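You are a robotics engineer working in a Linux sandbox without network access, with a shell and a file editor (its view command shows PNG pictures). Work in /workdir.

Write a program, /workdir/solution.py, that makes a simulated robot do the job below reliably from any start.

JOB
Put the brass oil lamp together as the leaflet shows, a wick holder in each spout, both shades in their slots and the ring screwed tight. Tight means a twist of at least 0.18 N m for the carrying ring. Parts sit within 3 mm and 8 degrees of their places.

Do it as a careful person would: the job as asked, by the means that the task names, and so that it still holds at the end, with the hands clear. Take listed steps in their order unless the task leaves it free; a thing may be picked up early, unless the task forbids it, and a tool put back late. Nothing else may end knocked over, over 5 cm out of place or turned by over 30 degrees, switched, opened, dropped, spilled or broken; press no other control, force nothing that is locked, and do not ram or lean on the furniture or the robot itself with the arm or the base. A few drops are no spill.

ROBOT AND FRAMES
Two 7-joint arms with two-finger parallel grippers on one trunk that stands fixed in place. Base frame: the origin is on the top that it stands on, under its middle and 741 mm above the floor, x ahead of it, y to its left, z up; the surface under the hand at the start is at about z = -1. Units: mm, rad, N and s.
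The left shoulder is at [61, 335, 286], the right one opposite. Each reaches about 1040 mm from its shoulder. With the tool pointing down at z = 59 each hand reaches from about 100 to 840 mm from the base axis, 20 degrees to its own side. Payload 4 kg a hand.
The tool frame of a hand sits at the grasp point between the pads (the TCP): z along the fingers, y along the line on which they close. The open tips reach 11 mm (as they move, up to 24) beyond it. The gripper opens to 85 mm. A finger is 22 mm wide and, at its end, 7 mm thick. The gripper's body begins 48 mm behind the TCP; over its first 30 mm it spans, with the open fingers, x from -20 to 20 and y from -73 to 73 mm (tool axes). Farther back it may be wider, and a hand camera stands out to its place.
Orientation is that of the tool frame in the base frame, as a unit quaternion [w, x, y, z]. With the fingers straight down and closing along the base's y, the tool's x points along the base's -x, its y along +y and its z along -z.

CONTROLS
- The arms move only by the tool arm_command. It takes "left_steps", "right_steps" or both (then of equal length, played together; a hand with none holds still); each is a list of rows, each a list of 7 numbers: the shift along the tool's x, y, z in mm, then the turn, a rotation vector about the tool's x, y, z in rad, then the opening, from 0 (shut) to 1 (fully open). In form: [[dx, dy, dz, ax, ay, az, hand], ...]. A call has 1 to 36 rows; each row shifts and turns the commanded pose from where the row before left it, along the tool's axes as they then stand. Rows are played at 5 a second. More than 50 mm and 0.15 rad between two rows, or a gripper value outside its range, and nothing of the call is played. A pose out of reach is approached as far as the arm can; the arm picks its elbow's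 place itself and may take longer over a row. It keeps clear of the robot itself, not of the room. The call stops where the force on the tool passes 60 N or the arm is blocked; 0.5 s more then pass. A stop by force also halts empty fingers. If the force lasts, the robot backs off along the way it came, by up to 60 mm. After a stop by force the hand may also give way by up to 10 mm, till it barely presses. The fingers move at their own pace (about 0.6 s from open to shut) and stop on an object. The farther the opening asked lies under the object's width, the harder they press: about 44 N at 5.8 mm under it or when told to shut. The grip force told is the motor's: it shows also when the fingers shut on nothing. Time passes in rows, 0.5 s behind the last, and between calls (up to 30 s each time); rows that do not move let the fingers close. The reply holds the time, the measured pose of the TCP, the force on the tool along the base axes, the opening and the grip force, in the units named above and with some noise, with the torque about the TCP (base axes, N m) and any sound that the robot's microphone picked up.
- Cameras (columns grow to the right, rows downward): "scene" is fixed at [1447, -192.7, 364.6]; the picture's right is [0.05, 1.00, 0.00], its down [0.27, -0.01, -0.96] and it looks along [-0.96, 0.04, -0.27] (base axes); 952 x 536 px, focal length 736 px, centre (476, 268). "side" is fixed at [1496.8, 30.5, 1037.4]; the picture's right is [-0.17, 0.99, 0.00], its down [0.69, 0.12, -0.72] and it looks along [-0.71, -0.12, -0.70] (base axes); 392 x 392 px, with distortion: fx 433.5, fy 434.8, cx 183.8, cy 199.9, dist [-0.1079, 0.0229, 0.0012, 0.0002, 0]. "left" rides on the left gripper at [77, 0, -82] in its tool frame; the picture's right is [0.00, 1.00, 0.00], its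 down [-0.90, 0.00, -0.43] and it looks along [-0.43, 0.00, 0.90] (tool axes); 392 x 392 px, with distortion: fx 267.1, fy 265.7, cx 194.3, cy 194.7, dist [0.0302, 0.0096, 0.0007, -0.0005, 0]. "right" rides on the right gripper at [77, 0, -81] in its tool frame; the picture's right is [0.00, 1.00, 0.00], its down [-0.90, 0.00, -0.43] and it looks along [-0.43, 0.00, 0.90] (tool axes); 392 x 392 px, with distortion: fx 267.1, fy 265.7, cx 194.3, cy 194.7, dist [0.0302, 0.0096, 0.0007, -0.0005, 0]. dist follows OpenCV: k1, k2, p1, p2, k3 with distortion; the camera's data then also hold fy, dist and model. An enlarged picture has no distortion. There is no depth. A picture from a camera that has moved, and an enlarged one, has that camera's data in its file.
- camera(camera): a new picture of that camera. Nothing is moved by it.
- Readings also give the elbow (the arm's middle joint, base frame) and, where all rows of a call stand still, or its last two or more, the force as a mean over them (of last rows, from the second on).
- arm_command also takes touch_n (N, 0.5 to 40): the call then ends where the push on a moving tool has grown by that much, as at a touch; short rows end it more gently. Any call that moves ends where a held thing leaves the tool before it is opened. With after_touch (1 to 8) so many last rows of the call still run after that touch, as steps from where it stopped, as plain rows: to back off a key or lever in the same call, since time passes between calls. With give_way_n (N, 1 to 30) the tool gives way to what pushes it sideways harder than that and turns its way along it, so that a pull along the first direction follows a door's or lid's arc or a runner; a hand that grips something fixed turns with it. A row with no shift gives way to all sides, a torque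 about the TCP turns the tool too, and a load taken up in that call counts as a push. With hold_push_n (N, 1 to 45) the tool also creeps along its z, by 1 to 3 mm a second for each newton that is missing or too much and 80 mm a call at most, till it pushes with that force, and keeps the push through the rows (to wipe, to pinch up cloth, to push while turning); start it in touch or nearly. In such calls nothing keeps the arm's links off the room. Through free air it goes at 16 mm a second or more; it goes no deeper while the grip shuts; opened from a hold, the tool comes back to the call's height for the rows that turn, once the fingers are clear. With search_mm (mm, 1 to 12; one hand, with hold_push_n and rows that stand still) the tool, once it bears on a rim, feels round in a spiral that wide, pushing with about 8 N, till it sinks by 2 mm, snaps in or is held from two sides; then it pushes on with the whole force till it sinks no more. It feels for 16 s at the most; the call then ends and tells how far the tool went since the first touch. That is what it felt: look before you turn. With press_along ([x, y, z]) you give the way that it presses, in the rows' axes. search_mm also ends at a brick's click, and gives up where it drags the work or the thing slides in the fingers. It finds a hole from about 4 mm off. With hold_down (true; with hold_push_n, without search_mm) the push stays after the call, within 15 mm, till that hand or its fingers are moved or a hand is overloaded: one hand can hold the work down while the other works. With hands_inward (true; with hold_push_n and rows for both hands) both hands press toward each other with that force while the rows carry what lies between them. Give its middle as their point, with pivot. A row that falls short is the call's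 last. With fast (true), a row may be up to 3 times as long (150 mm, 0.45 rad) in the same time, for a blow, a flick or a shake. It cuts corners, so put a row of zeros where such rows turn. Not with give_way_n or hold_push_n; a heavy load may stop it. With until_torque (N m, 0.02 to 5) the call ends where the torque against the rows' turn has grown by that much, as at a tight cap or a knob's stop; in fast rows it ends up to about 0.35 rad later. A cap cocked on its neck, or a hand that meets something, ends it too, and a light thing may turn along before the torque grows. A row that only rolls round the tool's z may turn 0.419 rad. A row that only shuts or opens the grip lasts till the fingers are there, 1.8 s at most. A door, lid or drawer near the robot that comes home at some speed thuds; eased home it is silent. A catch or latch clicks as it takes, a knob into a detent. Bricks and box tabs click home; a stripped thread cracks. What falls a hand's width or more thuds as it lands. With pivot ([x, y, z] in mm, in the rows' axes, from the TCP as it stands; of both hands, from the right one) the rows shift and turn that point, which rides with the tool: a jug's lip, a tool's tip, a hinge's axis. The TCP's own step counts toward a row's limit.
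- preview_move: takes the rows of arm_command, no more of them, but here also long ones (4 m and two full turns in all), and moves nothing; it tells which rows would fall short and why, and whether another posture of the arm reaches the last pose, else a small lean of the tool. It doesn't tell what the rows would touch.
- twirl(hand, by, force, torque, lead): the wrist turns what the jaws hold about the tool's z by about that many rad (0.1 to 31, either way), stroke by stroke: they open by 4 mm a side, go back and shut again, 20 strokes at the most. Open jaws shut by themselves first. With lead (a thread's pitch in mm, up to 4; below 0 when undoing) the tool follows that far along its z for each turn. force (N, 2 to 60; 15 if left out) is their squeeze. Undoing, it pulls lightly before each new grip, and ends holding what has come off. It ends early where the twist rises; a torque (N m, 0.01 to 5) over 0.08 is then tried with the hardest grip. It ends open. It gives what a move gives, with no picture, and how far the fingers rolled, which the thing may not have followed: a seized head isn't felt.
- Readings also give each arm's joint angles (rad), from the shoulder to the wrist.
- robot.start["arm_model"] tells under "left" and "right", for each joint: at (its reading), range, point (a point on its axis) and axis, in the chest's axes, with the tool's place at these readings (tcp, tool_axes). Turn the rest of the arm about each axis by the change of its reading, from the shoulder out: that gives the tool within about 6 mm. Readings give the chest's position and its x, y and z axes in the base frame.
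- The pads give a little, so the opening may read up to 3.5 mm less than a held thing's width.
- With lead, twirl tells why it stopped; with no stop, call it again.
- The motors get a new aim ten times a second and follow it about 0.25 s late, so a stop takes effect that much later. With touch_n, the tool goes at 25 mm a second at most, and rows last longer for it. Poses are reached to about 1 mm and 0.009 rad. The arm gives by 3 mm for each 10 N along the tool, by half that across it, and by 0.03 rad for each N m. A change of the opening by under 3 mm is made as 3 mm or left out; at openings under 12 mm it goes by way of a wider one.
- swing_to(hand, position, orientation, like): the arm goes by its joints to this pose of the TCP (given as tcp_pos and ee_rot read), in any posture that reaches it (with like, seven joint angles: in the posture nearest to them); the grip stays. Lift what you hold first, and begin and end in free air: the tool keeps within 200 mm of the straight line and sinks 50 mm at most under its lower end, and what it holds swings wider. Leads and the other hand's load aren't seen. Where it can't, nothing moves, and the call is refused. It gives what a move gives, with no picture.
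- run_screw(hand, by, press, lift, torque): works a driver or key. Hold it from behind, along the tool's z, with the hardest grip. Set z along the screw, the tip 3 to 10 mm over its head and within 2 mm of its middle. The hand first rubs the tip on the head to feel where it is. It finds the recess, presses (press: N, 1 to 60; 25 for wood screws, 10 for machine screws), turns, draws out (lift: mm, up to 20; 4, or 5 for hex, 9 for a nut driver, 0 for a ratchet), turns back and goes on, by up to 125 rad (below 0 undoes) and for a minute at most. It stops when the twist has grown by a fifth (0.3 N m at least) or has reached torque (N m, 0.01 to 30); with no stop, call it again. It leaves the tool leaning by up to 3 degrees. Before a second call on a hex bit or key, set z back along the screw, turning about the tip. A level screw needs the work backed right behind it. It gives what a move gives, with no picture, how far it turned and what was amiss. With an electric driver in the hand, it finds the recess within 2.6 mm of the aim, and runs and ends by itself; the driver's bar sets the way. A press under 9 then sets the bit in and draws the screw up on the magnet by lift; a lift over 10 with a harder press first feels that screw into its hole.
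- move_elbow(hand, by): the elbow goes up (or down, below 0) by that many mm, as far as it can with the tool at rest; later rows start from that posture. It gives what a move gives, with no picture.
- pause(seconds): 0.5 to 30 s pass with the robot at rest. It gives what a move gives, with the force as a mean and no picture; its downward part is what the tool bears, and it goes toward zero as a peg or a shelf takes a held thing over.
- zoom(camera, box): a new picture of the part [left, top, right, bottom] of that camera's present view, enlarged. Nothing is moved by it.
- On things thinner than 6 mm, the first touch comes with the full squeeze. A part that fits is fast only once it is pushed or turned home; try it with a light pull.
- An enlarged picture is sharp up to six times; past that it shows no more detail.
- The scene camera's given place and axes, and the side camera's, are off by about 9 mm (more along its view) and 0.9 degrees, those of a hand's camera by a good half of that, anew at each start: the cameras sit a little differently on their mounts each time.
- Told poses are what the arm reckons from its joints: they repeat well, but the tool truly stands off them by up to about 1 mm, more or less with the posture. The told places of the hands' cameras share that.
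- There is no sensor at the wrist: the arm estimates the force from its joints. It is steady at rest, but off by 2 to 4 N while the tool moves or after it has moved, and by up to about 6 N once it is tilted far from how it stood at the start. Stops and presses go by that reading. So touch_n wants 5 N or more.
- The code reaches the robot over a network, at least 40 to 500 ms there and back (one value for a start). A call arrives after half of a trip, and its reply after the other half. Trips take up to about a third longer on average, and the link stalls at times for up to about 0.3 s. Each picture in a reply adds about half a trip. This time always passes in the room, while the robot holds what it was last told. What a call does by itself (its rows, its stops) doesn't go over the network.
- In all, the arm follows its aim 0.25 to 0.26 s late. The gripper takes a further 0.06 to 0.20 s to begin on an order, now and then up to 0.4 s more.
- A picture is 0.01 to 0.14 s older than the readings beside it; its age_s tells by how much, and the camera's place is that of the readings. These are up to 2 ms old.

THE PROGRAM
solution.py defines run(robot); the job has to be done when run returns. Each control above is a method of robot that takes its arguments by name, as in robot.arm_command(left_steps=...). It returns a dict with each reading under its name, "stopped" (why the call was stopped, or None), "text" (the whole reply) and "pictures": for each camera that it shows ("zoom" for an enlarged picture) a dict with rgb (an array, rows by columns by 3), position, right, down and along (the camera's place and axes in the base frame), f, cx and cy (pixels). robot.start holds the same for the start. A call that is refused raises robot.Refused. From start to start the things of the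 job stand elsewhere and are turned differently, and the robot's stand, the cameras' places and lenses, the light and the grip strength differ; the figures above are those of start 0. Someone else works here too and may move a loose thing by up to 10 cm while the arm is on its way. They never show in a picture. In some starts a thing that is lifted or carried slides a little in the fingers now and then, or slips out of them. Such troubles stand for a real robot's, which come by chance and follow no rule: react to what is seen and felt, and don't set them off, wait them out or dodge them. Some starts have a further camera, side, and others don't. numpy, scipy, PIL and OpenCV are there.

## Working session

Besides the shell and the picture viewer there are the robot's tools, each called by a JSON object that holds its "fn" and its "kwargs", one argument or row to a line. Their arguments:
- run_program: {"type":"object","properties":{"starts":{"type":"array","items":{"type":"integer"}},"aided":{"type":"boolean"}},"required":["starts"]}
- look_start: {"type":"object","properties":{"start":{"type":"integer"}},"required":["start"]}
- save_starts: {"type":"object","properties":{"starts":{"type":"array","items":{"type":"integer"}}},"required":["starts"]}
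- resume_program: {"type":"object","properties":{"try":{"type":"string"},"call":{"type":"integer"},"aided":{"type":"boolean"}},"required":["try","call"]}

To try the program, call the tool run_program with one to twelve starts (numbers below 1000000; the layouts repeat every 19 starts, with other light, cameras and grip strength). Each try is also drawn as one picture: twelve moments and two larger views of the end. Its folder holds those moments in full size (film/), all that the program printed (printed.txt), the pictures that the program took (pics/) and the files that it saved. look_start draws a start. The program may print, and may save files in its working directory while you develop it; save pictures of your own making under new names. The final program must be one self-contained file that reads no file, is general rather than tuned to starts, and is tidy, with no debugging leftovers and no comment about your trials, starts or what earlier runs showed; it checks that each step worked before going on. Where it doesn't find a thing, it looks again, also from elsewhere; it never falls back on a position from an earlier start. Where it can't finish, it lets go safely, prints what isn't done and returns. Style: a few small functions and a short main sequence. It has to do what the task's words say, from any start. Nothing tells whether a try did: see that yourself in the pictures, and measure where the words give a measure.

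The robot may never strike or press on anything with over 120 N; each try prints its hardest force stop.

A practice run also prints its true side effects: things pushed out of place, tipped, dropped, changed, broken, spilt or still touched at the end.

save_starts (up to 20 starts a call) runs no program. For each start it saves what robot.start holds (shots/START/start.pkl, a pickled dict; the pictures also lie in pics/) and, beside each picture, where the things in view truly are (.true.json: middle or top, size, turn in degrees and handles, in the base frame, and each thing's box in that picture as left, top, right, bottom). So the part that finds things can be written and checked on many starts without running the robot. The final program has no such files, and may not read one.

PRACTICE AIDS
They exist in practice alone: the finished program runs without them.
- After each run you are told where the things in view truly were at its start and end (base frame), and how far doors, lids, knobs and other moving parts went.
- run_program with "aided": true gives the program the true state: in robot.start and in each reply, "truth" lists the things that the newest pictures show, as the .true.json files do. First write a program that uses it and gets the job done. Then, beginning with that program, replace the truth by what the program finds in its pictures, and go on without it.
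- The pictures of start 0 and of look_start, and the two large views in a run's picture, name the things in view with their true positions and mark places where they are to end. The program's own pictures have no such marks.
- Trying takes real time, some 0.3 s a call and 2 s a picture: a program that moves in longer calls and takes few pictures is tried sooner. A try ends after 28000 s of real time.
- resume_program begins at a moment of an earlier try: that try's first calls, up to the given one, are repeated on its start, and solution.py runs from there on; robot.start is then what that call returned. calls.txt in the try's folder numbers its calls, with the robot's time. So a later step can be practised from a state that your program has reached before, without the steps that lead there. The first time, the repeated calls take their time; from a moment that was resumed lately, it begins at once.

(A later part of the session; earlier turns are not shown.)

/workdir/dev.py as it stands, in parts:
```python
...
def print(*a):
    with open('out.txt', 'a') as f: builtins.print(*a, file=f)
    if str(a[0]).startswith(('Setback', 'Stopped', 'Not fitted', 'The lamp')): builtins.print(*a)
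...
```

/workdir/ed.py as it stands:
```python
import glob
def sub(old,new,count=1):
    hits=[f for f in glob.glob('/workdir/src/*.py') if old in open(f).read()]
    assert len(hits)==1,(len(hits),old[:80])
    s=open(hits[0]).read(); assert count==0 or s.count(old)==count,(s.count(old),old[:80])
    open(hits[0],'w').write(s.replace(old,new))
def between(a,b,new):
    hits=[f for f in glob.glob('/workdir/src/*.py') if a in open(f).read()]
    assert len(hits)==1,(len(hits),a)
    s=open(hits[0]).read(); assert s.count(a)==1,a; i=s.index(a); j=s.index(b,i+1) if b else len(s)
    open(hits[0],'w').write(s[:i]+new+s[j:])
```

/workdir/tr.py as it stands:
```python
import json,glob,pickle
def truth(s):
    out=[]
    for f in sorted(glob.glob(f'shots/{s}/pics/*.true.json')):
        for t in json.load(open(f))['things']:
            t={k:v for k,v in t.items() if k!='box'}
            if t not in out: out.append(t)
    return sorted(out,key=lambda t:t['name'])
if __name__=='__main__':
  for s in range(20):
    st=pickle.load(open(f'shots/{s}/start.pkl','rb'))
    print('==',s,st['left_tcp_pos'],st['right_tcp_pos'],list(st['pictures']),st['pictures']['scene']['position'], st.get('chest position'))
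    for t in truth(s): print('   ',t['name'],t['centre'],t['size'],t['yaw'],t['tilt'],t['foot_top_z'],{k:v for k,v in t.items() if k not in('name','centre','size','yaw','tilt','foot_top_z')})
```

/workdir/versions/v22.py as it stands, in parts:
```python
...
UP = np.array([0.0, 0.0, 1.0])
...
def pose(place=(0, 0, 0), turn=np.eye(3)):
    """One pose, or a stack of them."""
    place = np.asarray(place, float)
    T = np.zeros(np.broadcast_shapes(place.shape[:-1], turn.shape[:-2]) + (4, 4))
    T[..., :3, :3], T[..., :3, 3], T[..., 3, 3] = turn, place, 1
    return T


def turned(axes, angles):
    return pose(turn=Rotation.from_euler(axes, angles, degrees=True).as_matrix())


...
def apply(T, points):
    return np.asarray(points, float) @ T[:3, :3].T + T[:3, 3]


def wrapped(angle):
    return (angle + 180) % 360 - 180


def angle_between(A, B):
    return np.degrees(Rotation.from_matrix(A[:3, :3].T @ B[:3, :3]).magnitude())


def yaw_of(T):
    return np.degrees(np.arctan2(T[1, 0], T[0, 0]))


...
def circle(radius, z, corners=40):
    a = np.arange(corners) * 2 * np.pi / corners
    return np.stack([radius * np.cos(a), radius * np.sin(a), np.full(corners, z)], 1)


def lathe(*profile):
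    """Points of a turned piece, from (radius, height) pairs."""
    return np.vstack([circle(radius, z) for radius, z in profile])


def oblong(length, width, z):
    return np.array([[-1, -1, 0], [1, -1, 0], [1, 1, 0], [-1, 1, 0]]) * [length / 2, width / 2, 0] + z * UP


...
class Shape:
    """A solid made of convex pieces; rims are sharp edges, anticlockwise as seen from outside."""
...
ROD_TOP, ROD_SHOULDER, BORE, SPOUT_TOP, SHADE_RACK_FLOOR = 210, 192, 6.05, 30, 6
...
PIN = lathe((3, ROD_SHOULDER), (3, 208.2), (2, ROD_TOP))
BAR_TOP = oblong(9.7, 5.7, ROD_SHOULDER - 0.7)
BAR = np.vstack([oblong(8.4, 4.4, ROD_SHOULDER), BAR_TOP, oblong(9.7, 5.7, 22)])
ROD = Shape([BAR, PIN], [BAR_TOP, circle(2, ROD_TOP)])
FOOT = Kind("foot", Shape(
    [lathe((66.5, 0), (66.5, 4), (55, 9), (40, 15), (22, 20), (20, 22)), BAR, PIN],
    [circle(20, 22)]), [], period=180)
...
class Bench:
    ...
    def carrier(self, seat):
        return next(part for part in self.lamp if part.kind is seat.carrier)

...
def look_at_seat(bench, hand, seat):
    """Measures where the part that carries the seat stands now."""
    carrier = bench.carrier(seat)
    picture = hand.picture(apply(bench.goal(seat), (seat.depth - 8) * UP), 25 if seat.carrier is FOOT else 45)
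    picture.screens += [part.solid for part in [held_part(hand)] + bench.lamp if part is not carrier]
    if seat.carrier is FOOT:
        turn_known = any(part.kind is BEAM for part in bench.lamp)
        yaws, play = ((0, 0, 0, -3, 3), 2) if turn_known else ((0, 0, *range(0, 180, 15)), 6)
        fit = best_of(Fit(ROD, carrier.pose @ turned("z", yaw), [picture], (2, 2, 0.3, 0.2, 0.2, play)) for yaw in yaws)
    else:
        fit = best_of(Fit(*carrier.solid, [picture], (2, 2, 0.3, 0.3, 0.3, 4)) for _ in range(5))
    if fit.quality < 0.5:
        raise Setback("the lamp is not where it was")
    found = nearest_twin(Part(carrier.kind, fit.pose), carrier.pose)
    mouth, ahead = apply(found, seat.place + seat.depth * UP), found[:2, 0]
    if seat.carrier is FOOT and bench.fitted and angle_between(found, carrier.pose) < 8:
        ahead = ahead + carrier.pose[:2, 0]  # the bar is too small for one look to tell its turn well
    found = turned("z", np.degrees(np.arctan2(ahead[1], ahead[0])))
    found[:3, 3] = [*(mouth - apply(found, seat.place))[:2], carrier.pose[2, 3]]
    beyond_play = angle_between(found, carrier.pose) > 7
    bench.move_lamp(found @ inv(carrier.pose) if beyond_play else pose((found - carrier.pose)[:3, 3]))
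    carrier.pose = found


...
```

```bash
cd /workdir && cat src/4_bench.py
```

```text
# ---------------------------------------------------------------- what stands where

CELL = 5
CELLS = np.mgrid[-300:1100:CELL, -950:550:CELL, 0:1].transpose(1, 2, 3, 0)[:, :, 0].astype(float)
LOOKOUTS = {"left": [(400, 100, 0, 20), (210, 190, 35, -5)],
            "right": [(330, -550, -40, 15), (650, -330, 0, 25), (450, -150, 0, 25), (210, -190, 0, -5)]}


class Bench:
    """The table, the loose parts on it, and the lamp as far as it is built; puzzles are places of unknown brass."""

    def __init__(self):
        self.table, self.loose, self.foot, self.fitted = -4.0, [], None, {}
        self.free, self.wood = np.zeros((2,) + CELLS.shape[:2], bool)
        self.failed_grasps, self.puzzles = [], []

    @property
    def lamp(self):
        return [self.foot, *self.fitted.values()] if self.foot else []

    @property
    def open_seats(self):
        return [seat for seat in STEPS if seat not in self.fitted]

    def spare(self, kind):
        return [part for part in self.loose if part.kind.name == kind.name]

    def missing(self, kind):
        return kind.count - len(self.spare(kind)) - sum(part.kind is kind for part in self.lamp)

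    def knows_all(self):
        return self.foot is not None and not any(map(self.missing, KINDS))

    def carrier(self, seat):
        return next(part for part in self.lamp if part.kind is seat.carrier)

    def goal(self, seat):
        return self.carrier(seat).pose @ pose(seat.place)

    def lamp_kind(self):
        """The lamp as one thing to look for."""
        placed = [(part.kind.shape, inv(self.foot.pose) @ part.pose) for part in self.lamp] or [(FOOT.shape, pose())]
        shape = Shape([apply(T, piece) for shape, T in placed for piece in shape.pieces])
        return Kind("lamp", shape, [], period=180)

    def move_lamp(self, change):
        for part in self.lamp:
            part.pose = change @ part.pose

    def note(self, part, picture):
        """Takes in a part that was just seen, in place of what was believed before."""
        if part.kind in KINDS:
            self.loose = [old for old in self.loose if norm((old.middle - part.middle)[:2]) > 12] + [part]
            if self.missing(part.kind) < 0:
                self.loose.remove(self.spare(part.kind)[0])
        elif self.foot:
            self.move_lamp(nearest_twin(part, self.foot.pose) @ inv(self.foot.pose))
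        else:
            self.foot = Part(FOOT, Fit(FOOT.shape, part.pose, [picture], (2, 2, 4, 0.01, 0.01, 5)).pose)
            self.table = self.foot.pose[2, 3]

    def study(self, picture):
        scene = Scene(picture, self.table)
        self.loose = [part for part in self.loose if not scene.lacks(part)]
        scene.votes[scene.covered_by([part for part in self.loose if part.examined])] = 0
        for patch in scene.strangers(self.loose + self.lamp):
            for part in scene.parts_in(patch, KINDS + [self.lamp_kind()]):
                self.note(part, picture)

    def chart(self, scene):
        picture, colours = scene.picture, scene.picture.colours
        for layer, mask, height in ((self.free, colours.table, 0), (self.wood, colours.wood, WOOD_HEIGHT)):
            pixels = picture.project(CELLS + (self.table + height) * UP)
            layer |= picture.holds(pixels) & (sample(np.float32(mask & ~scene.hidden), pixels) > 0.5)

    def look_around(self, hand):
        """Takes an overview from where the hand is, and a closer picture of all that is new in it."""
        scene = Scene(hand.picture(), self.table)
        self.chart(scene)
        self.loose = [part for part in self.loose if not scene.lacks(part)]
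        for patch in scene.strangers(self.loose + self.lamp):
            place = scene.place_of(patch, self.table + 15)
            if scene.covered_by(self.loose + self.lamp)[patch].mean() < 0.95 and norm(place) < 1100:
                self.study(hand.picture(place, 125))
                unknown = patch & scene.picture.colours.brass & ~grown(scene.covered_by(self.loose + self.lamp), 2)
                places = [scene.place_of(rest, self.table + 15) for rest in patches(unknown, 90 * scene.scale ** 2)]
                self.puzzles += [place for place in places if self.is_in_sight(place, scene.picture.eye[:3, 3])]
        if self.knows_all():
            self.puzzles.clear()

    def is_in_sight(self, place, eye):
        """Whether the line of sight to a place passes the leaflet by."""
        points = self.fixtures()
        leaflet = cKDTree(points[points[:, 2] > self.table + WOOD_HEIGHT + 1])
        return leaflet.query(np.linspace(place, eye, 60))[0].min() > 20

    def fixtures(self):
        """Points on the wooden blocks, and on a box around the leaflet: the one large thing that is not the lamp."""
        top = np.zeros(self.free.shape, np.uint8)
        fill(top, [np.argwhere(opened(self.free, 3))[:, ::-1]])
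        taken = (top > 0) & ~self.free
        tall = large(opened(taken, 40 / CELL), 25000 / CELL ** 2)
        blocks = grown(opened(taken & self.wood, 1), 2) & taken
        wall = CELLS[tall & grown(~tall, 1)][::2]
        points = [CELLS[blocks] + WOOD_HEIGHT * UP, CELLS[::4, ::4][tall[::4, ::4]] + LEAFLET_HEIGHT * UP]
        return np.vstack(points + [wall + z * UP for z in range(LEAFLET_HEIGHT, 0, -25)]) + self.table * UP


def nearest_twin(part, like):
    """Of the poses that the part may as well be said to have, the one that is turned most like the given."""
    change = inv(part.pose) @ like
    spin = np.degrees(np.arctan2(change[1, 0] - change[0, 1], change[0, 0] + change[1, 1]))
    return part.pose @ turned("z", 180 * round(spin / 180) if part.kind.period == 180 else spin)


# ---------------------------------------------------------------- planning

LEAST_GAP, ROUTE_GAP, JAW_PLAY, LEAST_TILT, MOST_TILT = 1.5, 24, 13, -62, 72


def lowest(boxes, T):
    reach = np.minimum((boxes[:, 0:6:2] + boxes[:, 6:]) * T[2, :3], (boxes[:, 1:6:2] - boxes[:, 6:]) * T[2, :3])
    return T[2, 3] + (reach.sum(1) - boxes[:, 6]).min()


def gap(boxes, T, points):
    """The distance, up to 30, between the points and rounded boxes that are mirrored in y."""
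    low, high, rounding = boxes[:, 0:6:2], boxes[:, 1:6:2], boxes[:, 6:]
    local = (points - T[:3, 3]) @ T[:3, :3]
    x, y, z = local.T
    np.abs(y, out=y)
    (x0, _, z0), (x1, y1, z1) = low.min(0) - 30, high.max(0) + 30
    near = local[(y < y1) & (x > x0) & (x < x1) & (z > z0) & (z < z1), None]
    outside = np.maximum(np.maximum(low + rounding - near, near - high + rounding), 0)
    return (np.sqrt(np.einsum("pbk,pbk->pb", outside, outside)) - rounding.T).min(initial=30)


@dataclass(eq=False)
class Hold:
    """A hand's hold on a part; `tool` is the tool's pose in the part's frame."""
    kind: Kind
    tool: np.ndarray
    width: float
    cost: float = 0


class Room:
    """All that a hand has to keep clear of."""

    def __init__(self, bench, without=None):
        parts = [apply(part.pose, part.kind.shape.skin(5)) for part in bench.loose + bench.lamp if part is not without]
        self.table, self.points = bench.table, np.vstack([bench.fixtures(), TRUNK.skin(10), *parts])
        self.tree = cKDTree(self.points)

    def clearance(self, hand, T, opening, load=None):
        boxes = hand_boxes(opening)
        elbow = hand.elbow_at(T)
        arm = np.linspace([hand.wrist_at(T), (hand.shoulder + elbow) / 2], elbow, 6)
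        gaps = [gap(boxes, T, self.points), lowest(boxes[2:], T) - self.table - 4,
                self.tree.query(arm, distance_upper_bound=90)[0].min() - 60]
        if load:
            gaps.append(gap(load.kind.shape.bounds, T @ inv(load.tool), self.points))
            gaps.append(lowest(load.kind.shape.bounds, T @ inv(load.tool)) - self.table)
        return min(gaps)

    def effort(self, hand, T, opening, depth=0):
        """How hard it is to take or leave a part with the tool at T; infinite where it cannot be done."""
        if not LEAST_TILT < angles_of(T)[1] < MOST_TILT:
            return np.inf
        hover, lifted, _ = approach(T)
        stops = [T, shifted(T, (depth + 15) * UP), shifted(T, depth / 2 * UP), (hover + lifted) / 2, hover]
        total = max(hand.strain(stop) for stop in (stops[0], stops[1], hover))
        total += 4 * max(self.table - lowest(hand_boxes(opening), T), 0) + 10 * abs(T[2, 1])
        for stop in stops:
            if total < np.inf:
                clearance = self.clearance(hand, stop, opening)
                total += 6 / clearance if clearance > LEAST_GAP else np.inf
        return total

    def obstruction(self, eye, part):
        """How far other things reach into the cone of sight from the eye to a part."""
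        shares = np.linspace(0.12, 0.9, 30)
        beside = self.tree.query(part.middle + shares[:, None] * (eye - part.middle))[0]
        return (min(part.kind.shape.radius, 30) * (1 - shares) + 3 - beside).max(initial=0)

    def routes(self, hand, start, end, opening, load=None, margin=ROUTE_GAP):
        """Clear ways between two tool poses that go no higher than they have to, the plainest first."""
        shares = np.linspace(0, 1, 31)[:, None]
        angles = Rotation.from_matrix([start[:3, :3], end[:3, :3]]).as_euler("ZYX", degrees=True)
        headings = [hand.bearing_at(T) + hand.twist_at(T) for T in (start, end)]
        turn, ahead = headings[1] - headings[0], (end - start)[:3, 3] * [1, 1, 0]
        turn = wrapped(turn) if abs(wrapped(turn)) < 30 else turn
        aside = np.cross(UP, ahead) / max(norm(ahead), 1) * np.sin(np.pi * shares)
        at_start, at_end = (self.clearance(hand, T, opening, load) - 0.5 for T in (start, end))
        gaps = np.minimum(np.minimum(at_start + 80 * shares, at_end + 80 * shares[::-1]), margin)[:, 0]
        for bulge, swing in itertools.product((0, 100, -100, 200, -200), (turn, turn - np.copysign(360, turn))):
            if abs(swing) <= max(abs(turn), 270):
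                turns = turned("ZYX", angles[0] + shares * [swing, *wrapped(angles[1] - angles[0])[1:]])
                way = pose(start[:3, 3] + shares * ahead + bulge * aside) @ turns
                way[1:, 2, 3] = min(start[2, 3], end[2, 3]) if load else np.linspace(start, end, 31)[1:, 2, 3]
                way[-1] = end
                if self.lift_clear(hand, way, gaps, opening, load):
                    yield [*way[::3], end]

    def lift_clear(self, hand, way, gaps, opening, load):
        """Lifts the poses of a way, without dips, until each has its gap; tells whether that could be done."""
        def is_clear(T, least):
            in_reach = hand.strain(T) < np.inf or hand.strain(way[0]) > 8
            return in_reach and self.clearance(hand, T, opening, load) >= least

        for T, least in zip(way[1:-1], gaps[1:-1]):
            while not is_clear(T, least):
                T[2, 3] += 20
                if T[2, 3] > SAFE_HEIGHT + 40:
                    return False
        heights = ndimage.maximum_filter1d(way[:, 2, 3], 5)
        way[:, 2, 3] = np.minimum(np.maximum.accumulate(heights), np.maximum.accumulate(heights[::-1])[::-1])
        way[:, 2, 3] = np.interp(range(len(way)), range(0, len(way), 3), way[::3, 2, 3])
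        return all(is_clear(T, min(least, 12)) for T, least in zip(way[1:-1], gaps[1:-1]))


def approach(T):
    """The way in to a part: from behind, along the fingers, and last straight down."""
    lifted = shifted(T, 15 * UP)
    return [lifted @ pose((0, 0, -60)), lifted, T]


def deepest_hold(room, part, grip, tilt):
    """The hold that has the part as deep in the fingers as the table, its neighbours and its seat allow, if any."""
    plumb, turn = (turned("x", grip.roll) @ attitude(grip.heading, angle) for angle in (0, tilt))
    aim = plumb if grip.roll else turn
    twin = min(part.kind.twins(part.pose), key=lambda T: abs((T @ aim)[2, 1]) + (T @ aim)[2, 2])
    slant, snug, wide = angles_of(twin @ turn)[1], hand_boxes(grip.width + 3), hand_boxes(grip.width + JAW_PLAY)
    if not (LEAST_TILT < slant < MOST_TILT and is_level(part.kind, twin @ turn)):
        return None
    keep_off = np.vstack([part.kind.shape.skin(5)] + [SPOUT_RIM] * (part.kind is WICK and not grip.roll))
    around = room.points[[] if part.is_upright() else room.tree.query_ball_point(part.middle, 70)]
    for bite, corner in itertools.product(np.arange(grip.bite, grip.least_bite - 0.1, -0.5), (1, 0.5, 0, -0.5)):
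        touch = (corner * np.clip(slant / 30, -1, 1) * min(bite - 11, 0), 0, tip_depth(grip.width) - bite)
        tool = pose(grip.height * UP) @ turn @ inv(pose(touch))
        if (lowest(snug, twin @ tool) > room.table + grip.tip_gap and gap(snug, tool, keep_off) > 0
                and gap(wide, twin @ tool, around) > LEAST_GAP):
            return Hold(part.kind, tool, grip.width, abs(tilt - grip.tilt) / 10 + (grip.bite - bite) / 10 + grip.cost)
    return None


def holds(room, part):
    """The holds that a part allows as it rests."""
    def is_worth_trying(grip, tilt):
        if part.is_upright():
            return tilt >= -20 and (tilt % 10 == 0 or abs(tilt - grip.tilt) <= 10)
        return tilt % 15 == 0 or not grip.roll

    tries = itertools.product(part.kind.grips, range(-180, 180, 5))
    return filter(None, (deepest_hold(room, part, grip, tilt) for grip, tilt in tries if is_worth_trying(grip, tilt)))


def is_level(kind, T):
    """Whether both fingers of a tool at T are low enough for that kind of part."""
    return abs(T[2, 1]) < {BEAM_ON_EDGE: 0.8, SHADE: 0.65}.get(kind, 0.27)


def stations(room, hand, hold, poses, depth=0):
    """The few easiest of these poses of a part, well apart, as (effort, pose) pairs."""
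    chosen = []
    rated = [(room.effort(hand, T @ hold.tool, hold.width + JAW_PLAY, depth), T) for T in poses
             if is_level(hold.kind, T @ hold.tool) and lowest(hand_boxes(hold.width), T @ hold.tool) > room.table - 2]
    for effort, T in sorted(rated, key=first):
        if effort < np.inf and all(angle_between(T, other) > 25 for _, other in chosen):
            chosen.append((effort, T))
    return chosen[:5]


@dataclass(eq=False)
class Plan:
    """How a hand brings a part from one pose to another: onto a seat, or else onto the table."""
    hand: Hand
    hold: Hold
    part: Part
    start: np.ndarray
    goal: np.ndarray
    seat: Seat
    cost: float

    @property
    def grasp(self):
        return self.start @ self.hold.tool


def plans(bench, hands, part, goals, seat=None, surcharge=0):
    """Ways to bring a part to one of the goals in one hold; the ring's seat needs a hold that can spin it."""
    def drawbacks(hand, T):
        failures = sum(norm((T - old)[:3, 3]) < 15 and angle_between(T, old) < 20 for old in bench.failed_grasps)
        hidden = room.obstruction((approach(T)[0] @ hand.mount)[:3, 3], part)
        return 4 * failures + hidden + angle_between(hand.at, T) / 240

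    room, found = Room(bench, without=part), []
    for hold, hand in itertools.product(holds(room, part), hands):
        cannot_spin = seat and part.kind is RING and lean_of(hold.tool) < 179
        if cannot_spin or not any(is_level(part.kind, goal @ hold.tool) for goal in goals):
            continue
        starts = stations(room, hand, hold, part.kind.twins(part.pose))
        ends = stations(room, hand, hold, goals, seat.depth if seat else 0) if starts else []
        for taking, start in starts:
            cost = surcharge + hold.cost + taking + drawbacks(hand, start @ hold.tool)
            found += [Plan(hand, hold, part, start, goal, seat, cost + leaving + angle_between(start, goal) / 120)
                      for leaving, goal in ends]
    return found


def free_spots(bench, hands, part):
    """Roomy places on the table that both hands can reach, the best first."""
    free = bench.free.copy()
    for other in bench.loose + bench.lamp[:1]:
        free &= norm((CELLS - other.middle)[..., :2], axis=2) > min(other.kind.shape.radius, 100)
    space = ndimage.distance_transform_edt(free)[::4, ::4] * CELL
    rated, spots = [], []
    for spot, around in zip(CELLS[::4, ::4].reshape(-1, 3), space.ravel()):
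        if around > part.kind.shape.radius + 5 and spot[0] > 150:
            strain = sum(min(hand.strain(shifted(attitude(0, 0), spot + 100 * UP)), 8) for hand in hands)
            rated.append((strain + 200 / around + norm(spot - part.middle) / 200, spot))
    for _, spot in sorted(rated, key=first):
        if all(norm(spot - other) > 70 for other in spots):
            spots.append(spot)
    return spots[:5]


def resting_poses(bench, kind, turn, spot):
    """The poses of a part that is so turned on a spot of the table, facing all ways."""
    resting = Part(kind, turn).moved_to(np.zeros(3)).set_on(bench.table)
    return pose(spot) @ turned("z", np.arange(0, 360, 15)[:, None]) @ resting.pose


def plans_to_stand(bench, hands, part, spots):
    """Ways to stand a part upright on one of the spots; one that is on its edge is leaned past its balance."""
    turn = pose()
    if part.is_on_edge():
        facing = np.degrees(np.arctan2(part.pose[0, 1], part.pose[1, 1]))
        turn = turned("zx", [facing, 25 if part.kind is SHADE else 52]) @ part.pose
    elif part.kind is SHADE:
        return []
    return [plan for spot in spots for plan in plans(bench, hands, part, resting_poses(bench, part.kind, turn, spot))]


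def plans_to_fit(bench, hands, part, seat):
    return plans(bench, hands, part, seat.kind.twins(bench.goal(seat)), seat) if part.kind is seat.kind else []


def plans_to_lay(bench, hands, part, spots, seat):
    """Ways to lay a part down anew, such that it is easy to fit or to stand up from there."""
    rated = []
    for spot in spots:
        for T in resting_poses(bench, part.kind, turned("x", part.kind.leans[1]), spot)[::2]:
            laid = Part(part.kind, T)
            onward = plans_to_fit(bench, hands, laid, seat) + plans_to_stand(bench, hands, laid, [spot])
            rated.append((min((plan.cost for plan in onward), default=50), T))
    return [plan for cost, T in sorted(rated, key=first)[:20]
            for plan in plans(bench, hands, part, part.kind.twins(T), surcharge=cost - min(map(first, rated)))]


def choices(bench, hands, seat):
    """Lists of plans that help to fill a seat, the most direct first."""
    spare = bench.spare(seat.kind)
    for part in spare:
        yield plans_to_fit(bench, hands, part, seat)
    neighbours = [(norm(part.middle - spare[0].middle) - part.kind.shape.radius, part)
                  for part in bench.loose if part not in spare]
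    for part in spare + [part for distance, part in sorted(neighbours, key=first) if distance < 70]:
        spots = free_spots(bench, hands, part)
        yield plans_to_stand(bench, hands, part, spots)
        if not part.is_upright() and len(part.kind.leans) > 1:
            yield plans_to_lay(bench, hands, part, spots, seat)
```

```bash
cd /workdir && cat src/2_vision.py; cat mk.sh; cat last.py; ls runs | tail -15
```

```text
# ---------------------------------------------------------------- pictures

class Picture:
    """An undistorted picture from a camera at `eye`; screens are (shape, pose) pairs that may hide things."""

    def __init__(self, data, eye, screens=()):
        self.rgb = np.asarray(data["rgb"], np.float32)
        self.eye, self.screens = eye, list(screens)
        self.f, self.centre = data["f"], np.array([data["cx"], data["cy"]]) - 0.5
        self.size = np.array(self.rgb.shape[1::-1])
        self.tones = cv2.GaussianBlur(np.sqrt(self.rgb + 4), (0, 0), 0.9)

    def project(self, points):
        local = apply(inv(self.eye), points)
        return self.centre + self.f * local[..., :2] / np.maximum(local[..., 2:], 5)

    def holds(self, pixels, border=0):
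        return ((pixels >= border) & (pixels <= self.size - 1 - border)).all(-1)

    def scale_at(self, point):
        """Pixels to the mm."""
        return self.f / max(apply(inv(self.eye), point)[2], 5)

    def point_at(self, pixel, height):
        ray = self.eye[:3, :3] @ [*(pixel - self.centre) / self.f, 1]
        return self.eye[:3, 3] + ray * (height - self.eye[2, 3]) / min(ray[2], -0.01)

    def part_ahead(self, piece):
        """What lies ahead of the camera of a convex piece."""
        depths = apply(inv(self.eye), piece)[:, 2:] - 5
        ahead = depths[:, 0] > 0
        shares = depths[ahead, None] / (depths[ahead, None] - depths[~ahead])
        cuts = piece[ahead, None] + shares * (piece[~ahead] - piece[ahead, None])
        return np.vstack([piece[ahead], cuts.reshape(-1, 3)])

    def mask(self, solids):
        """The pixels that these (shape, pose) pairs cover."""
        mask = np.zeros(self.rgb.shape[:2], np.uint8)
        for shape, T in solids:
            pieces = [self.part_ahead(apply(T, piece)) for piece in shape.pieces]
            fill(mask, [self.project(piece) for piece in pieces if len(piece)])
        return mask > 0

    @cached_property
    def colours(self):
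        """Masks of the blue table, brass, wood, and all that is pale."""
        red, green, blue = cv2.GaussianBlur(self.rgb, (0, 0), 0.8).transpose(2, 0, 1)
        table = (blue - red > 0.3 * blue + 6) & (blue > green + 4) | (blue > 250) & (red < 215)
        exposure = max(np.median(green[table]) / 130, 1) if table.any() else 1
        yellow = (red > blue) & (green - blue > 0.38 * green + 4)
        light = ~table & ~yellow & (green > 90 * exposure)
        glare = light & (green > 215) & (2 * green - red - blue > 45)
        if exposure > 1.1:  # shadows on bright wood then have that colour too, but make up less of their patch
            labels, count = ndimage.label(light)
            glare &= ndimage.mean(glare, labels, range(count + 1))[labels] > 0.4
        brass, pale = yellow | glare, light & ~glare
        wood = pale & (red - blue > 0.1 * red) & (green - blue > 0.04 * green)
        return SimpleNamespace(table=table, brass=brass, pale=pale, wood=wood)

    def has_colour_of(self, part):
        """Whether brass shows at the part's place; the collar alone is not of brass."""
        mask = self.mask([part.solid])
        return (self.colours.brass[mask].sum() > 0.15 * mask.sum()) != (part.kind is COLLAR)

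    def cotton_at(self, T):
        """How much of the wick's white end shows, if a wick holder is at T."""
        mask = self.mask([(COTTON, T)])
        return self.colours.pale[mask].sum() / max(mask.sum(), 1)

    def right_way_round(self, T):
        """The pose of a wick holder that may as well lie end for end."""
        return max(T, T @ pose(37 * UP) @ turned("y", 180), key=self.cotton_at)

    def edge_field(self, blur):
        """Strength and doubled direction of the edges, so that all clear edges count alike."""
        gy, gx = np.gradient(self.tones, axis=(0, 1))
        xx, xy, yy = (gx * gx).sum(2), (gx * gy).sum(2), (gy * gy).sum(2)
        around = cv2.GaussianBlur(xx + yy, (0, 0), 3)
        return cv2.GaussianBlur(np.dstack([xx - yy, 2 * xy]) / (around + 0.03)[..., None], (0, 0), blur)


def fill(canvas, clouds):
    for cloud in clouds:
        cv2.fillConvexPoly(canvas, cv2.convexHull(np.round(cloud * 16).astype(np.int32)), 1, shift=4)


def sample(image, pixels):
    pixels = pixels.astype(np.float32)
    return cv2.remap(image, pixels[..., 0], pixels[..., 1], cv2.INTER_LINEAR, borderMode=cv2.BORDER_REPLICATE)


def trace(picture, loop, spacing):
    """Points along a closed line in space, with the line's normals in the picture."""
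    loop = np.vstack([loop, loop[:1]])
    steps = np.diff(picture.project(loop), axis=0)
    lengths = norm(steps, axis=1) + 1e-9
    ends = np.cumsum(lengths)
    at = np.arange(spacing / 2, ends[-1], spacing)
    i = np.searchsorted(ends, at)
    points = loop[i + 1] - (loop[i + 1] - loop[i]) * ((ends[i] - at) / lengths[i])[:, None]
    return points, steps[i, ::-1] * [1, -1] / lengths[i, None]


def outline(picture, shape, T, screens, spacing=5):
    """The points of the shape's edges that the picture can show past the screens, with their normals."""
    eye, loops = picture.eye[:3, 3], []
    for piece in shape.pieces:
        piece = apply(T, piece)
        loops.append(piece[cv2.convexHull(picture.project(piece).astype(np.float32), returnPoints=False)[:, 0]])
    for rim in shape.rims:
        rim = apply(T, rim)
        if np.cross(rim[1] - rim[0], rim[2] - rim[1]) @ (eye - rim[0]) > 0:
            loops.append(rim)
    points, normals = map(np.vstack, zip(*[trace(picture, loop, spacing) for loop in loops]))
    seen = picture.holds(picture.project(points), 4)
    for solid, at in [(shape, T)] + screens:
        seen[seen] = ~solid.hides(at, points[seen], eye)
    return points[seen], normals[seen]


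def edge_offsets(picture, pixels, normals, reach):
    """How far along each normal the best edge lies, and how clear it is (0 to 1)."""
    along = np.arange(-reach - 1, reach + 1.1, 0.5)
    tones = sample(picture.tones, pixels[:, None] + along[:, None] * normals[:, None])
    slope, along = norm(tones[:, 2:] - tones[:, :-2], axis=2), along[2:-2]
    before, here, after = slope[:, :-2], slope[:, 1:-1], slope[:, 2:]
    peaks = here * ((here >= before) & (here > after))
    best = np.arange(len(pixels)), np.argmax(peaks * np.exp(-(along / reach) ** 2), 1)
    bend = np.minimum(before[best] - 2 * here[best] + after[best], -1e-6)
    offsets = along[best[1]] + np.clip(0.25 * (before[best] - after[best]) / bend, -0.5, 0.5)
    return offsets, np.clip((peaks[best] - 0.08) / 0.2, 0, 1)


class Fit:
    """Lays a shape's edges onto those in the pictures, starting from a guess.

    `spread` tells how far the guess may be off along and about `axes`.
    The result is `pose`, and `quality`: the share of the edges that were found there.
    """

    def __init__(self, shape, guess, pictures, spread, axes=np.eye(3)):
        self.shape, self.guess, self.pictures = shape, guess, pictures
        self.frame, self.spread = pose(apply(guess, shape.middle), axes), np.array(spread, float)
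        self.change, self.quality = np.zeros(6), 0.0
        for width in (1.0, 0.3, 0.1):
            self.search(width)
        for reach in (4, 3, 2.5, 2.5, 2.5):
            self.snap(reach)
        self.pose = self.motion(self.change) @ guess

    def motion(self, change):
        shift, turn = np.split(change * self.spread, 2)
        return self.frame @ pose(shift, Rotation.from_rotvec(turn, degrees=True).as_matrix()) @ inv(self.frame)

    def edges(self):
        """For each picture: edge pixels, their normals, how they move with the pose, and how rare each normal is."""
        now = self.motion(self.change)
        nudges = [self.motion(self.change + step) @ inv(now) for step in np.eye(6) * 0.01]
        for picture in self.pictures:
            points, normals = outline(picture, self.shape, now @ self.guess, picture.screens)
            if len(points) >= 10:
                pixels = picture.project(points)
                flow = np.stack([picture.project(apply(nudge, points)) - pixels for nudge in nudges], 2) / 0.01
                rarity = 1 / (0.05 + ((normals @ (normals.T @ normals)) * normals).sum(1) / len(normals))
                yield picture, pixels, normals, flow, rarity / rarity.mean()

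    def search(self, width):
        trials = RANDOM.normal(size=(1200, 6)) * width * np.linspace(0, 1, 1200)[:, None] ** 0.3
        scores = np.zeros(len(trials))
        for picture, pixels, normals, flow, rarity in self.edges():
            some = slice(None, None, 1 + len(pixels) // 250)
            (nx, ny), flow = normals[some].T, flow[some]
            field = picture.edge_field(np.clip(0.12 * width * np.sqrt((flow ** 2).sum((1, 2)).mean()), 0.8, 7))
            moved = pixels[some] + (trials @ flow.reshape(-1, 6).T).reshape(len(trials), -1, 2)
            scores += (sample(field, moved) * np.stack([nx * nx - ny * ny, 2 * nx * ny], 1)).sum(2) @ rarity[some]
        self.change += trials[np.argmax(scores * (1 - 0.006 * ((self.change + trials) ** 2).sum(1)))]

    def snap(self, reach):
        system, pull, found = np.eye(6), -self.change, [[0.0]]
        for picture, pixels, normals, flow, rarity in self.edges():
            offsets, clear = edge_offsets(picture, pixels, normals, reach)
            rows = np.einsum("nk,nkd->nd", normals, flow)
            weights = 0.3 * rarity * clear / (1 + (3 * offsets / reach) ** 2)
            system, pull = system + rows.T * weights @ rows, pull + rows.T @ (weights * offsets)
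            found.append(rarity * clear * (abs(offsets) < 1.6))
        self.change += np.linalg.solve(system, pull)
        self.quality = np.concatenate(found).mean()


def best_of(fits):
    return max(fits, key=lambda fit: fit.quality)


def grown(mask, by):
    return cv2.distanceTransform((~mask).astype(np.uint8), cv2.DIST_L2, 5) <= by


def opened(mask, by):
    return grown(~grown(~mask, by), by)


def patches(mask, least):
    """The connected patches of a mask that have at least so many pixels, the largest first."""
    labels, _ = ndimage.label(mask)
    sizes = np.bincount(labels.ravel())
    return [labels == label for label in np.argsort(-sizes) if label and sizes[label] >= least]


def large(mask, least):
    return np.any([np.zeros_like(mask), *patches(mask, least)], axis=0)


def stencil(mask, scale):
    """Weights that sum votes of 1 on the mask and of -1 around it to 1."""
    band = grown(mask, max(3 * scale, 1.5)) & ~mask
    return (mask / max(mask.sum(), 1) - band / max(band.sum(), 1)).astype(np.float32) / 2


COARSE = 0.8  # pixels to the mm at which outlines are searched for


class Scene:
    """A picture of the table. `votes` is 1 where a part may be, -1 where none is and 0 where it cannot tell."""

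    def __init__(self, picture, table):
        self.picture, self.table = picture, table
        self.scale = picture.scale_at(picture.point_at(picture.size / 2, table))
        self.hidden = grown(np.pad(picture.mask(picture.screens)[1:-1, 1:-1], 1, constant_values=True), 2)
        bulk = large(opened(picture.colours.pale, 1), 800 * self.scale ** 2)
        ground = large(picture.colours.table | grown(bulk, 1), 130 * self.scale ** 2)
        self.votes = np.where(self.hidden, 0, np.where(opened(~ground, 1), 1, -1)).astype(np.float32)

    def covered_by(self, parts):
        return grown(self.picture.mask([part.solid for part in parts]), 1.5 + 3 * self.scale)

    def lacks(self, part):
        """Whether the bare table shows at the part's place."""
        mask = opened(self.picture.mask([part.solid]), 2)
        bare = self.picture.colours.table & ~self.hidden
        return (self.covered_by([part]) & ~bare).sum() < 0.3 * mask.sum()

    def suspects(self):
        """The patches that have a part's size and lie on the table or on wood."""
        colours = self.picture.colours
        for patch in patches(self.votes > 0, 70 * self.scale ** 2):
            area, around = patch.sum() / self.scale ** 2, grown(patch, 2 + 3 * self.scale) & (self.votes < 0)
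            stout = area < 3000 and opened(patch, 5 * self.scale).any()
            if area < 60000 and (stout or colours.brass[patch].sum() > 25 * self.scale ** 2):
                if (colours.table | colours.wood)[around].sum() > 0.5 * around.sum():
                    yield patch

    def is_cut(self, part):
        return (self.covered_by([part]) & self.hidden).any()

    def place_of(self, patch, height):
        return self.picture.point_at(np.argwhere(patch).mean(0)[::-1], height)

    def coarse_votes(self):
        shrink = COARSE / self.scale
        return np.pad(cv2.resize(self.votes, None, fx=shrink, fy=shrink, interpolation=cv2.INTER_AREA), (100, 102))

    def likeness(self, part, votes, low, high):
        """How well the part's outline suits the coarse votes, with its middle slid to each pixel from low to high."""
        centred = [self.picture.project(apply(part.pose, piece)) - self.picture.project(part.middle)
                   for piece in part.kind.shape.pieces]
        clouds = [np.clip(cloud * COARSE / self.scale, -90, 90) for cloud in centred]
        half = abs(np.vstack(clouds)).max(0).astype(int) + 5
        mask = np.zeros(2 * half[::-1] + 1, np.uint8)
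        fill(mask, [cloud + half for cloud in clouds])
        (left, top), (right, bottom) = low - half + 100, high + half + 101
        return cv2.matchTemplate(votes[top:bottom, left:right], stencil(mask > 0, COARSE), cv2.TM_CCORR)

    def moved_to(self, part, pixel):
        """The part at its height, with its middle at a coarse pixel."""
        return part.moved_to(self.picture.point_at((pixel + 0.5) * self.scale / COARSE - 0.5, part.middle[2]))

    def slide(self, part, votes, pixels):
        """Slides a resting part over the coarse pixels of a patch; gives the best score and the part there."""
        scores = self.likeness(self.moved_to(part, pixels.mean(0)), votes, pixels.min(0), pixels.max(0))
        _, score, _, best = cv2.minMaxLoc(scores)
        return score, self.moved_to(part, pixels.min(0) + best)

    def rate(self, kind, fit):
        """How well a fitted part matches the picture, from 0 to 1."""
        weights = stencil(self.picture.mask([(kind.shape, fit.pose)]), self.scale)
        agreement = (weights * self.votes).sum() / max(abs(weights * self.votes).sum(), 0.75)
        return 0.6 * agreement + 0.4 * fit.quality

    def match(self, kind, guess):
        """Fits a resting part to the picture; gives how well it matches, and the part."""
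        if lean_of(guess) > 20:
            axes, spread = np.eye(3), (1, 1, 5)
        else:
            axes, spread = guess[:3, :3], (3, 1, 4) if kind is SHADE else (0.01, 0.01, 5 * (kind.period > 90))
        fit = Fit(kind.shape, guess, [self.picture], (2.5, 2.5, 0.3, *spread), axes)
        part = Part(kind, fit.pose)
        return self.picture.has_colour_of(part) * self.rate(kind, fit) - 0.02 * (lean_of(guess) > 5), part

    def judge(self, part):
        """The best match of a part near its pose, or in one that looks much the same."""
        kind, guesses = part.kind, [part.pose]
        if kind is WICK and not part.is_upright():
            guesses = [self.picture.right_way_round(part.pose)]
        elif kind is SHADE and part.is_upright():
            plumb = pose(part.middle) @ turned("z", yaw_of(part.pose))
            guesses = [plumb @ turned("x", lean) @ pose(-kind.shape.middle) for lean in (0, 0, 0, -11, -11, 11, 11)]
        match, part = max((self.match(kind, guess) for guess in guesses), key=first)
        if kind is FONT:
            part.pose = max(part.pose, part.pose @ turned("z", 90),
                            key=lambda T: Fit(FONT_HOLE, T, [self.picture], [0.2] * 6).quality)
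        return match, part

    def identify(self, patch, kinds):
        """The part that best explains a patch or a good share of it, if any does."""
        votes = self.coarse_votes()
        pixels = (np.argwhere(patch)[::1 + patch.sum() // 300, ::-1] * COARSE / self.scale).astype(int)
        span = norm(np.ptp(pixels, axis=0)) / COARSE
        tried = [max((self.slide(Part(kind, T), votes, pixels) for T in kind.resting(lean, self.table)), key=first)
                 for kind in kinds if span > 0.7 * kind.shape.radius for lean in kind.leans]
        judged = [self.judge(part) for score, part in tried if score > max(0.4, max(tried, key=first)[0] - 0.25)]
        found = [(match + 0.3 * self.picture.mask([part.solid])[patch].mean(), part) for match, part in judged
                 if match > 0.66 and (part.kind.shape.radius > 50 or not self.is_cut(part))]
        return max(found, key=first, default=(0, None))[1]

    def strangers(self, known):
        """The patches that the known parts do not account for."""
        covered = self.covered_by(known)
        return [patch for patch in self.suspects() if opened(patch & ~covered, 1).sum() > 70 * self.scale ** 2]

    def parts_in(self, patch, kinds):
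        """The parts that make up a patch, taken off one at a time."""
        part = self.identify(patch, kinds)
        if part:
            yield part
            covered = self.covered_by([part]) & patch
            self.votes[covered] = 0
            for rest in patches(opened(patch & ~covered, 1), 70 * self.scale ** 2) if covered.any() else []:
                yield from self.parts_in(rest, kinds)


def locate(kind, scenes, place, hunches):
    """Finds a part that may lie any way near a place, in scenes from several sides; gives the match and the part."""
    points = place * [1, 1, 0] + np.mgrid[-40:40:1.5, -40:40:1.5, 1:55:3].reshape(3, -1).T + scenes[0].table * UP
    views, tried = [], []
    for scene in scenes:
        pixels = np.clip(scene.picture.project(points) + 0.5, 0, scene.picture.size - 1) * COARSE // scene.scale
        low, high = pixels.min(0).astype(int), pixels.max(0).astype(int)
        views.append((scene, (scene.coarse_votes(), low, high), tuple((pixels - low).astype(int).T[::-1])))
    for turn in Rotation.random(15 * kind.period + 300, RANDOM).as_matrix():
        part = Part(kind, pose(turn=turn)).moved_to(place)
        scores = sum(scene.likeness(part, *window)[index] for scene, window, index in views)
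        tried.append((scores.max(), part.moved_to(points[scores.argmax()])))
    pictures = [scene.picture for scene in scenes]
    guesses = hunches * 3 + [part.pose for _, part in sorted(tried, key=first)[-20:]]
    for _ in range(2):
        fits = [Fit(kind.shape, guess, pictures, (1.5, 1.5, 3, 7, 7, 5)) for guess in guesses]
        match, fit = max(((np.mean([scene.rate(kind, fit) for scene in scenes]), fit) for fit in fits), key=first)
        guesses = [pictures[0].right_way_round(fit.pose) if kind is WICK else fit.pose] * 4
    part = Part(kind, fit.pose)
    return match * any(picture.has_colour_of(part) for picture in pictures), part
cat src/*.py dev.py "$@" > solution.py && python -c "import solution"
"""last pictures of clean runs: python last.py N RUN.."""
import sys,glob,cv2,numpy as np
n=int(sys.argv[1]); rows=[]
for r in sys.argv[2:]:
    fs=sorted(glob.glob(f'runs/{r}/pics/*.png'),key=lambda f:int(f.split('/')[-1].split('_')[0]))[-n:]
    rows.append(np.hstack([cv2.resize(cv2.imread(f),(170,170),interpolation=cv2.INTER_AREA) for f in fs]))
cv2.imwrite('/tmp/m.png',np.vstack(rows))
021_start19
021_start4
021_start5
021_start9
022_start120
022_start42
022_start43
022_start45
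022_start46
022_start47
022_start49
022_start50
022_start52
022_start58
022_start67
```

```bash
cd /workdir && python - <<'E'
import sys; sys.path.insert(0,'/workdir')
from ed import *
sub('''BAR_TOP = oblong(9.7, 5.7, ROD_SHOULDER - 0.7)
BAR = np.vstack([oblong(8.4, 4.4, ROD_SHOULDER), BAR_TOP, oblong(9.7, 5.7, 22)])
ROD = Shape([BAR, PIN], [BAR_TOP, circle(2, ROD_TOP)])
''','''BAR_EDGE = lathe((0.7, 22), (0.7, ROD_SHOULDER - 0.7), (0.5, ROD_SHOULDER - 0.2), (0, ROD_SHOULDER))[::2]
BAR = np.vstack([BAR_EDGE + corner for corner in oblong(8.6, 4.6, 0)])
ROD = Shape([BAR, PIN], [oblong(9.8, 5.8, ROD_SHOULDER - 0.5), circle(2, ROD_TOP)])
''')
sub('''    mouth, ahead = apply(found, seat.place + seat.depth * UP), found[:2, 0]
    if seat.carrier is FOOT and bench.fitted and angle_between(found, carrier.pose) < 8:
        ahead = ahead + carrier.pose[:2, 0]  # the bar is too small for one look to tell its turn well
    found = turned("z", np.degrees(np.arctan2(ahead[1], ahead[0])))
''','''    mouth, yaw = apply(found, seat.place + seat.depth * UP), yaw_of(found)
    if seat.carrier is FOOT:  # the bar is too small for one look to tell its turn well
        bench.bar_yaws.append(yaw)
        yaw += np.median([off for off in wrapped(np.array(bench.bar_yaws[-5:]) - yaw) if abs(off) < 8])
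    found = turned("z", yaw)
''')
sub('''        self.failed_grasps, self.puzzles = [], []
''','''        self.failed_grasps, self.puzzles, self.bar_yaws = [], [], []
''')
E
grep -n "BAR" src/*.py dev.py mock.py; sh mk.sh && awk 'length>120' src/*.py; diff <(cat src/*.py) versions/v22.py; (time timeout 560 python mock.py 1003 | tail -5)
```

```text
src/1_shapes.py:237:BAR_EDGE = lathe((0.7, 22), (0.7, ROD_SHOULDER - 0.7), (0.5, ROD_SHOULDER - 0.2), (0, ROD_SHOULDER))[::2]
src/1_shapes.py:238:BAR = np.vstack([BAR_EDGE + corner for corner in oblong(8.6, 4.6, 0)])
src/1_shapes.py:239:ROD = Shape([BAR, PIN], [oblong(9.8, 5.8, ROD_SHOULDER - 0.5), circle(2, ROD_TOP)])
src/1_shapes.py:241:    [lathe((66.5, 0), (66.5, 4), (55, 9), (40, 15), (22, 20), (20, 22)), BAR, PIN],
mock.py:9:RODM=Shape([np.vstack([BAR_TOP,BAR_TOP-50*UP]),PIN],ROD.rims)
237,239c237,239
< BAR_EDGE = lathe((0.7, 22), (0.7, ROD_SHOULDER - 0.7), (0.5, ROD_SHOULDER - 0.2), (0, ROD_SHOULDER))[::2]
< BAR = np.vstack([BAR_EDGE + corner for corner in oblong(8.6, 4.6, 0)])
< ROD = Shape([BAR, PIN], [oblong(9.8, 5.8, ROD_SHOULDER - 0.5), circle(2, ROD_TOP)])
---
> BAR_TOP = oblong(9.7, 5.7, ROD_SHOULDER - 0.7)
> BAR = np.vstack([oblong(8.4, 4.4, ROD_SHOULDER), BAR_TOP, oblong(9.7, 5.7, 22)])
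> ROD = Shape([BAR, PIN], [BAR_TOP, circle(2, ROD_TOP)])
352,360c352,354
<         table = (blue - red > 0.3 * blue + 6) & (blue > green + 4) | (blue > 250) & (red < 215)
<         exposure = max(np.median(green[table]) / 130, 1) if table.any() else 1
<         yellow = (red > blue) & (green - blue > 0.38 * green + 4)
<         light = ~table & ~yellow & (green > 90 * exposure)
<         glare = light & (green > 215) & (2 * green - red - blue > 45)
<         if exposure > 1.1:  # shadows on bright wood then have that colour too, but make up less of their patch
<             labels, count = ndimage.label(light)
<             glare &= ndimage.mean(glare, labels, range(count + 1))[labels] > 0.4
<         brass, pale = yellow | glare, light & ~glare
---
>         table = (blue - red > 0.3 * blue + 6) & (blue > green + 4)
>         brass = (green - blue > 0.38 * green + 4) & (red > blue) | (green > 215) & (2 * green - red - blue > 45)
>         pale = ~table & ~brass & (green > 90)
533c527
<         bulk = large(opened(picture.colours.pale, 1), 800 * self.scale ** 2)
---
>         bulk = large(opened(picture.colours.pale, 1), 500 * self.scale ** 2)
900c894
<         self.failed_grasps, self.puzzles, self.bar_yaws = [], [], []
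---
>         self.failed_grasps, self.puzzles = [], []
1476c1470
<     if match < (0.35 if part.kind is SHADE else 0.55) or angle_between(nearest_twin(part, plan.start), plan.start) > 15:
---
>     if match < 0.55 or angle_between(nearest_twin(part, plan.start), plan.start) > 15:
1554,1558c1548,1551
<     mouth, yaw = apply(found, seat.place + seat.depth * UP), yaw_of(found)
<     if seat.carrier is FOOT:  # the bar is too small for one look to tell its turn well
<         bench.bar_yaws.append(yaw)
<         yaw += np.median([off for off in wrapped(np.array(bench.bar_yaws[-5:]) - yaw) if abs(off) < 8])
<     found = turned("z", yaw)
---
>     mouth, ahead = apply(found, seat.place + seat.depth * UP), found[:2, 0]
>     if seat.carrier is FOOT and bench.fitted and angle_between(found, carrier.pose) < 8:
>         ahead = ahead + carrier.pose[:2, 0]  # the bar is too small for one look to tell its turn well
>     found = turned("z", np.degrees(np.arctan2(ahead[1], ahead[0])))
1772c1765
<     while bench.open_seats and attempts[bench.open_seats[0]] < 20:
---
>     while bench.open_seats and attempts[bench.open_seats[0]] < 14:Traceback (most recent call last):
  File "/workdir/mock.py", line 9, in <module>
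    RODM=Shape([np.vstack([BAR_TOP,BAR_TOP-50*UP]),PIN],ROD.rims)
                           ^^^^^^^
NameError: name 'BAR_TOP' is not defined

real	0m0.444s
user	0m0.394s
sys	0m0.052s
```

```bash
cd /workdir && sed -i 's/^RODM=.*/BAR_TOP=oblong(9.8,5.8,191.5); RODM=Shape([np.vstack([BAR_TOP,BAR_TOP-50*UP]),PIN],ROD.rims)/' mock.py && (time timeout 560 python mock.py 1003 | tail -5); python - <<'E'
import sys; sys.path.insert(0,'/workdir')
import solution as s, numpy as np
print(s.FOOT.shape.middle, s.FOOT.shape.radius, s.ROD.middle, [len(f) for f in s.ROD.faces])
E
python - <<'E'
import sys; sys.path.insert(0,'/workdir/versions')
import v22 as s
print(s.FOOT.shape.middle, s.FOOT.shape.radius, s.ROD.middle, [len(f) for f in s.ROD.faces])
E
```

```text
Setback: the font is not as it was.
The lamp is put together.
[ 0.    0.   23.78] 186.22715110580904 [  0.     0.   114.18] [74, 82]
[ 0.          0.         18.95699854] 191.0534700210923 [  0.           0.         117.46451073] [10, 82]
real	2m54.777s
user	2m50.101s
sys	0m6.526s
```

```bash
cd /workdir && cat src/*.py > solution.py && python -c "import solution" && cp solution.py versions/v23.py
```

```text
(no output)
```

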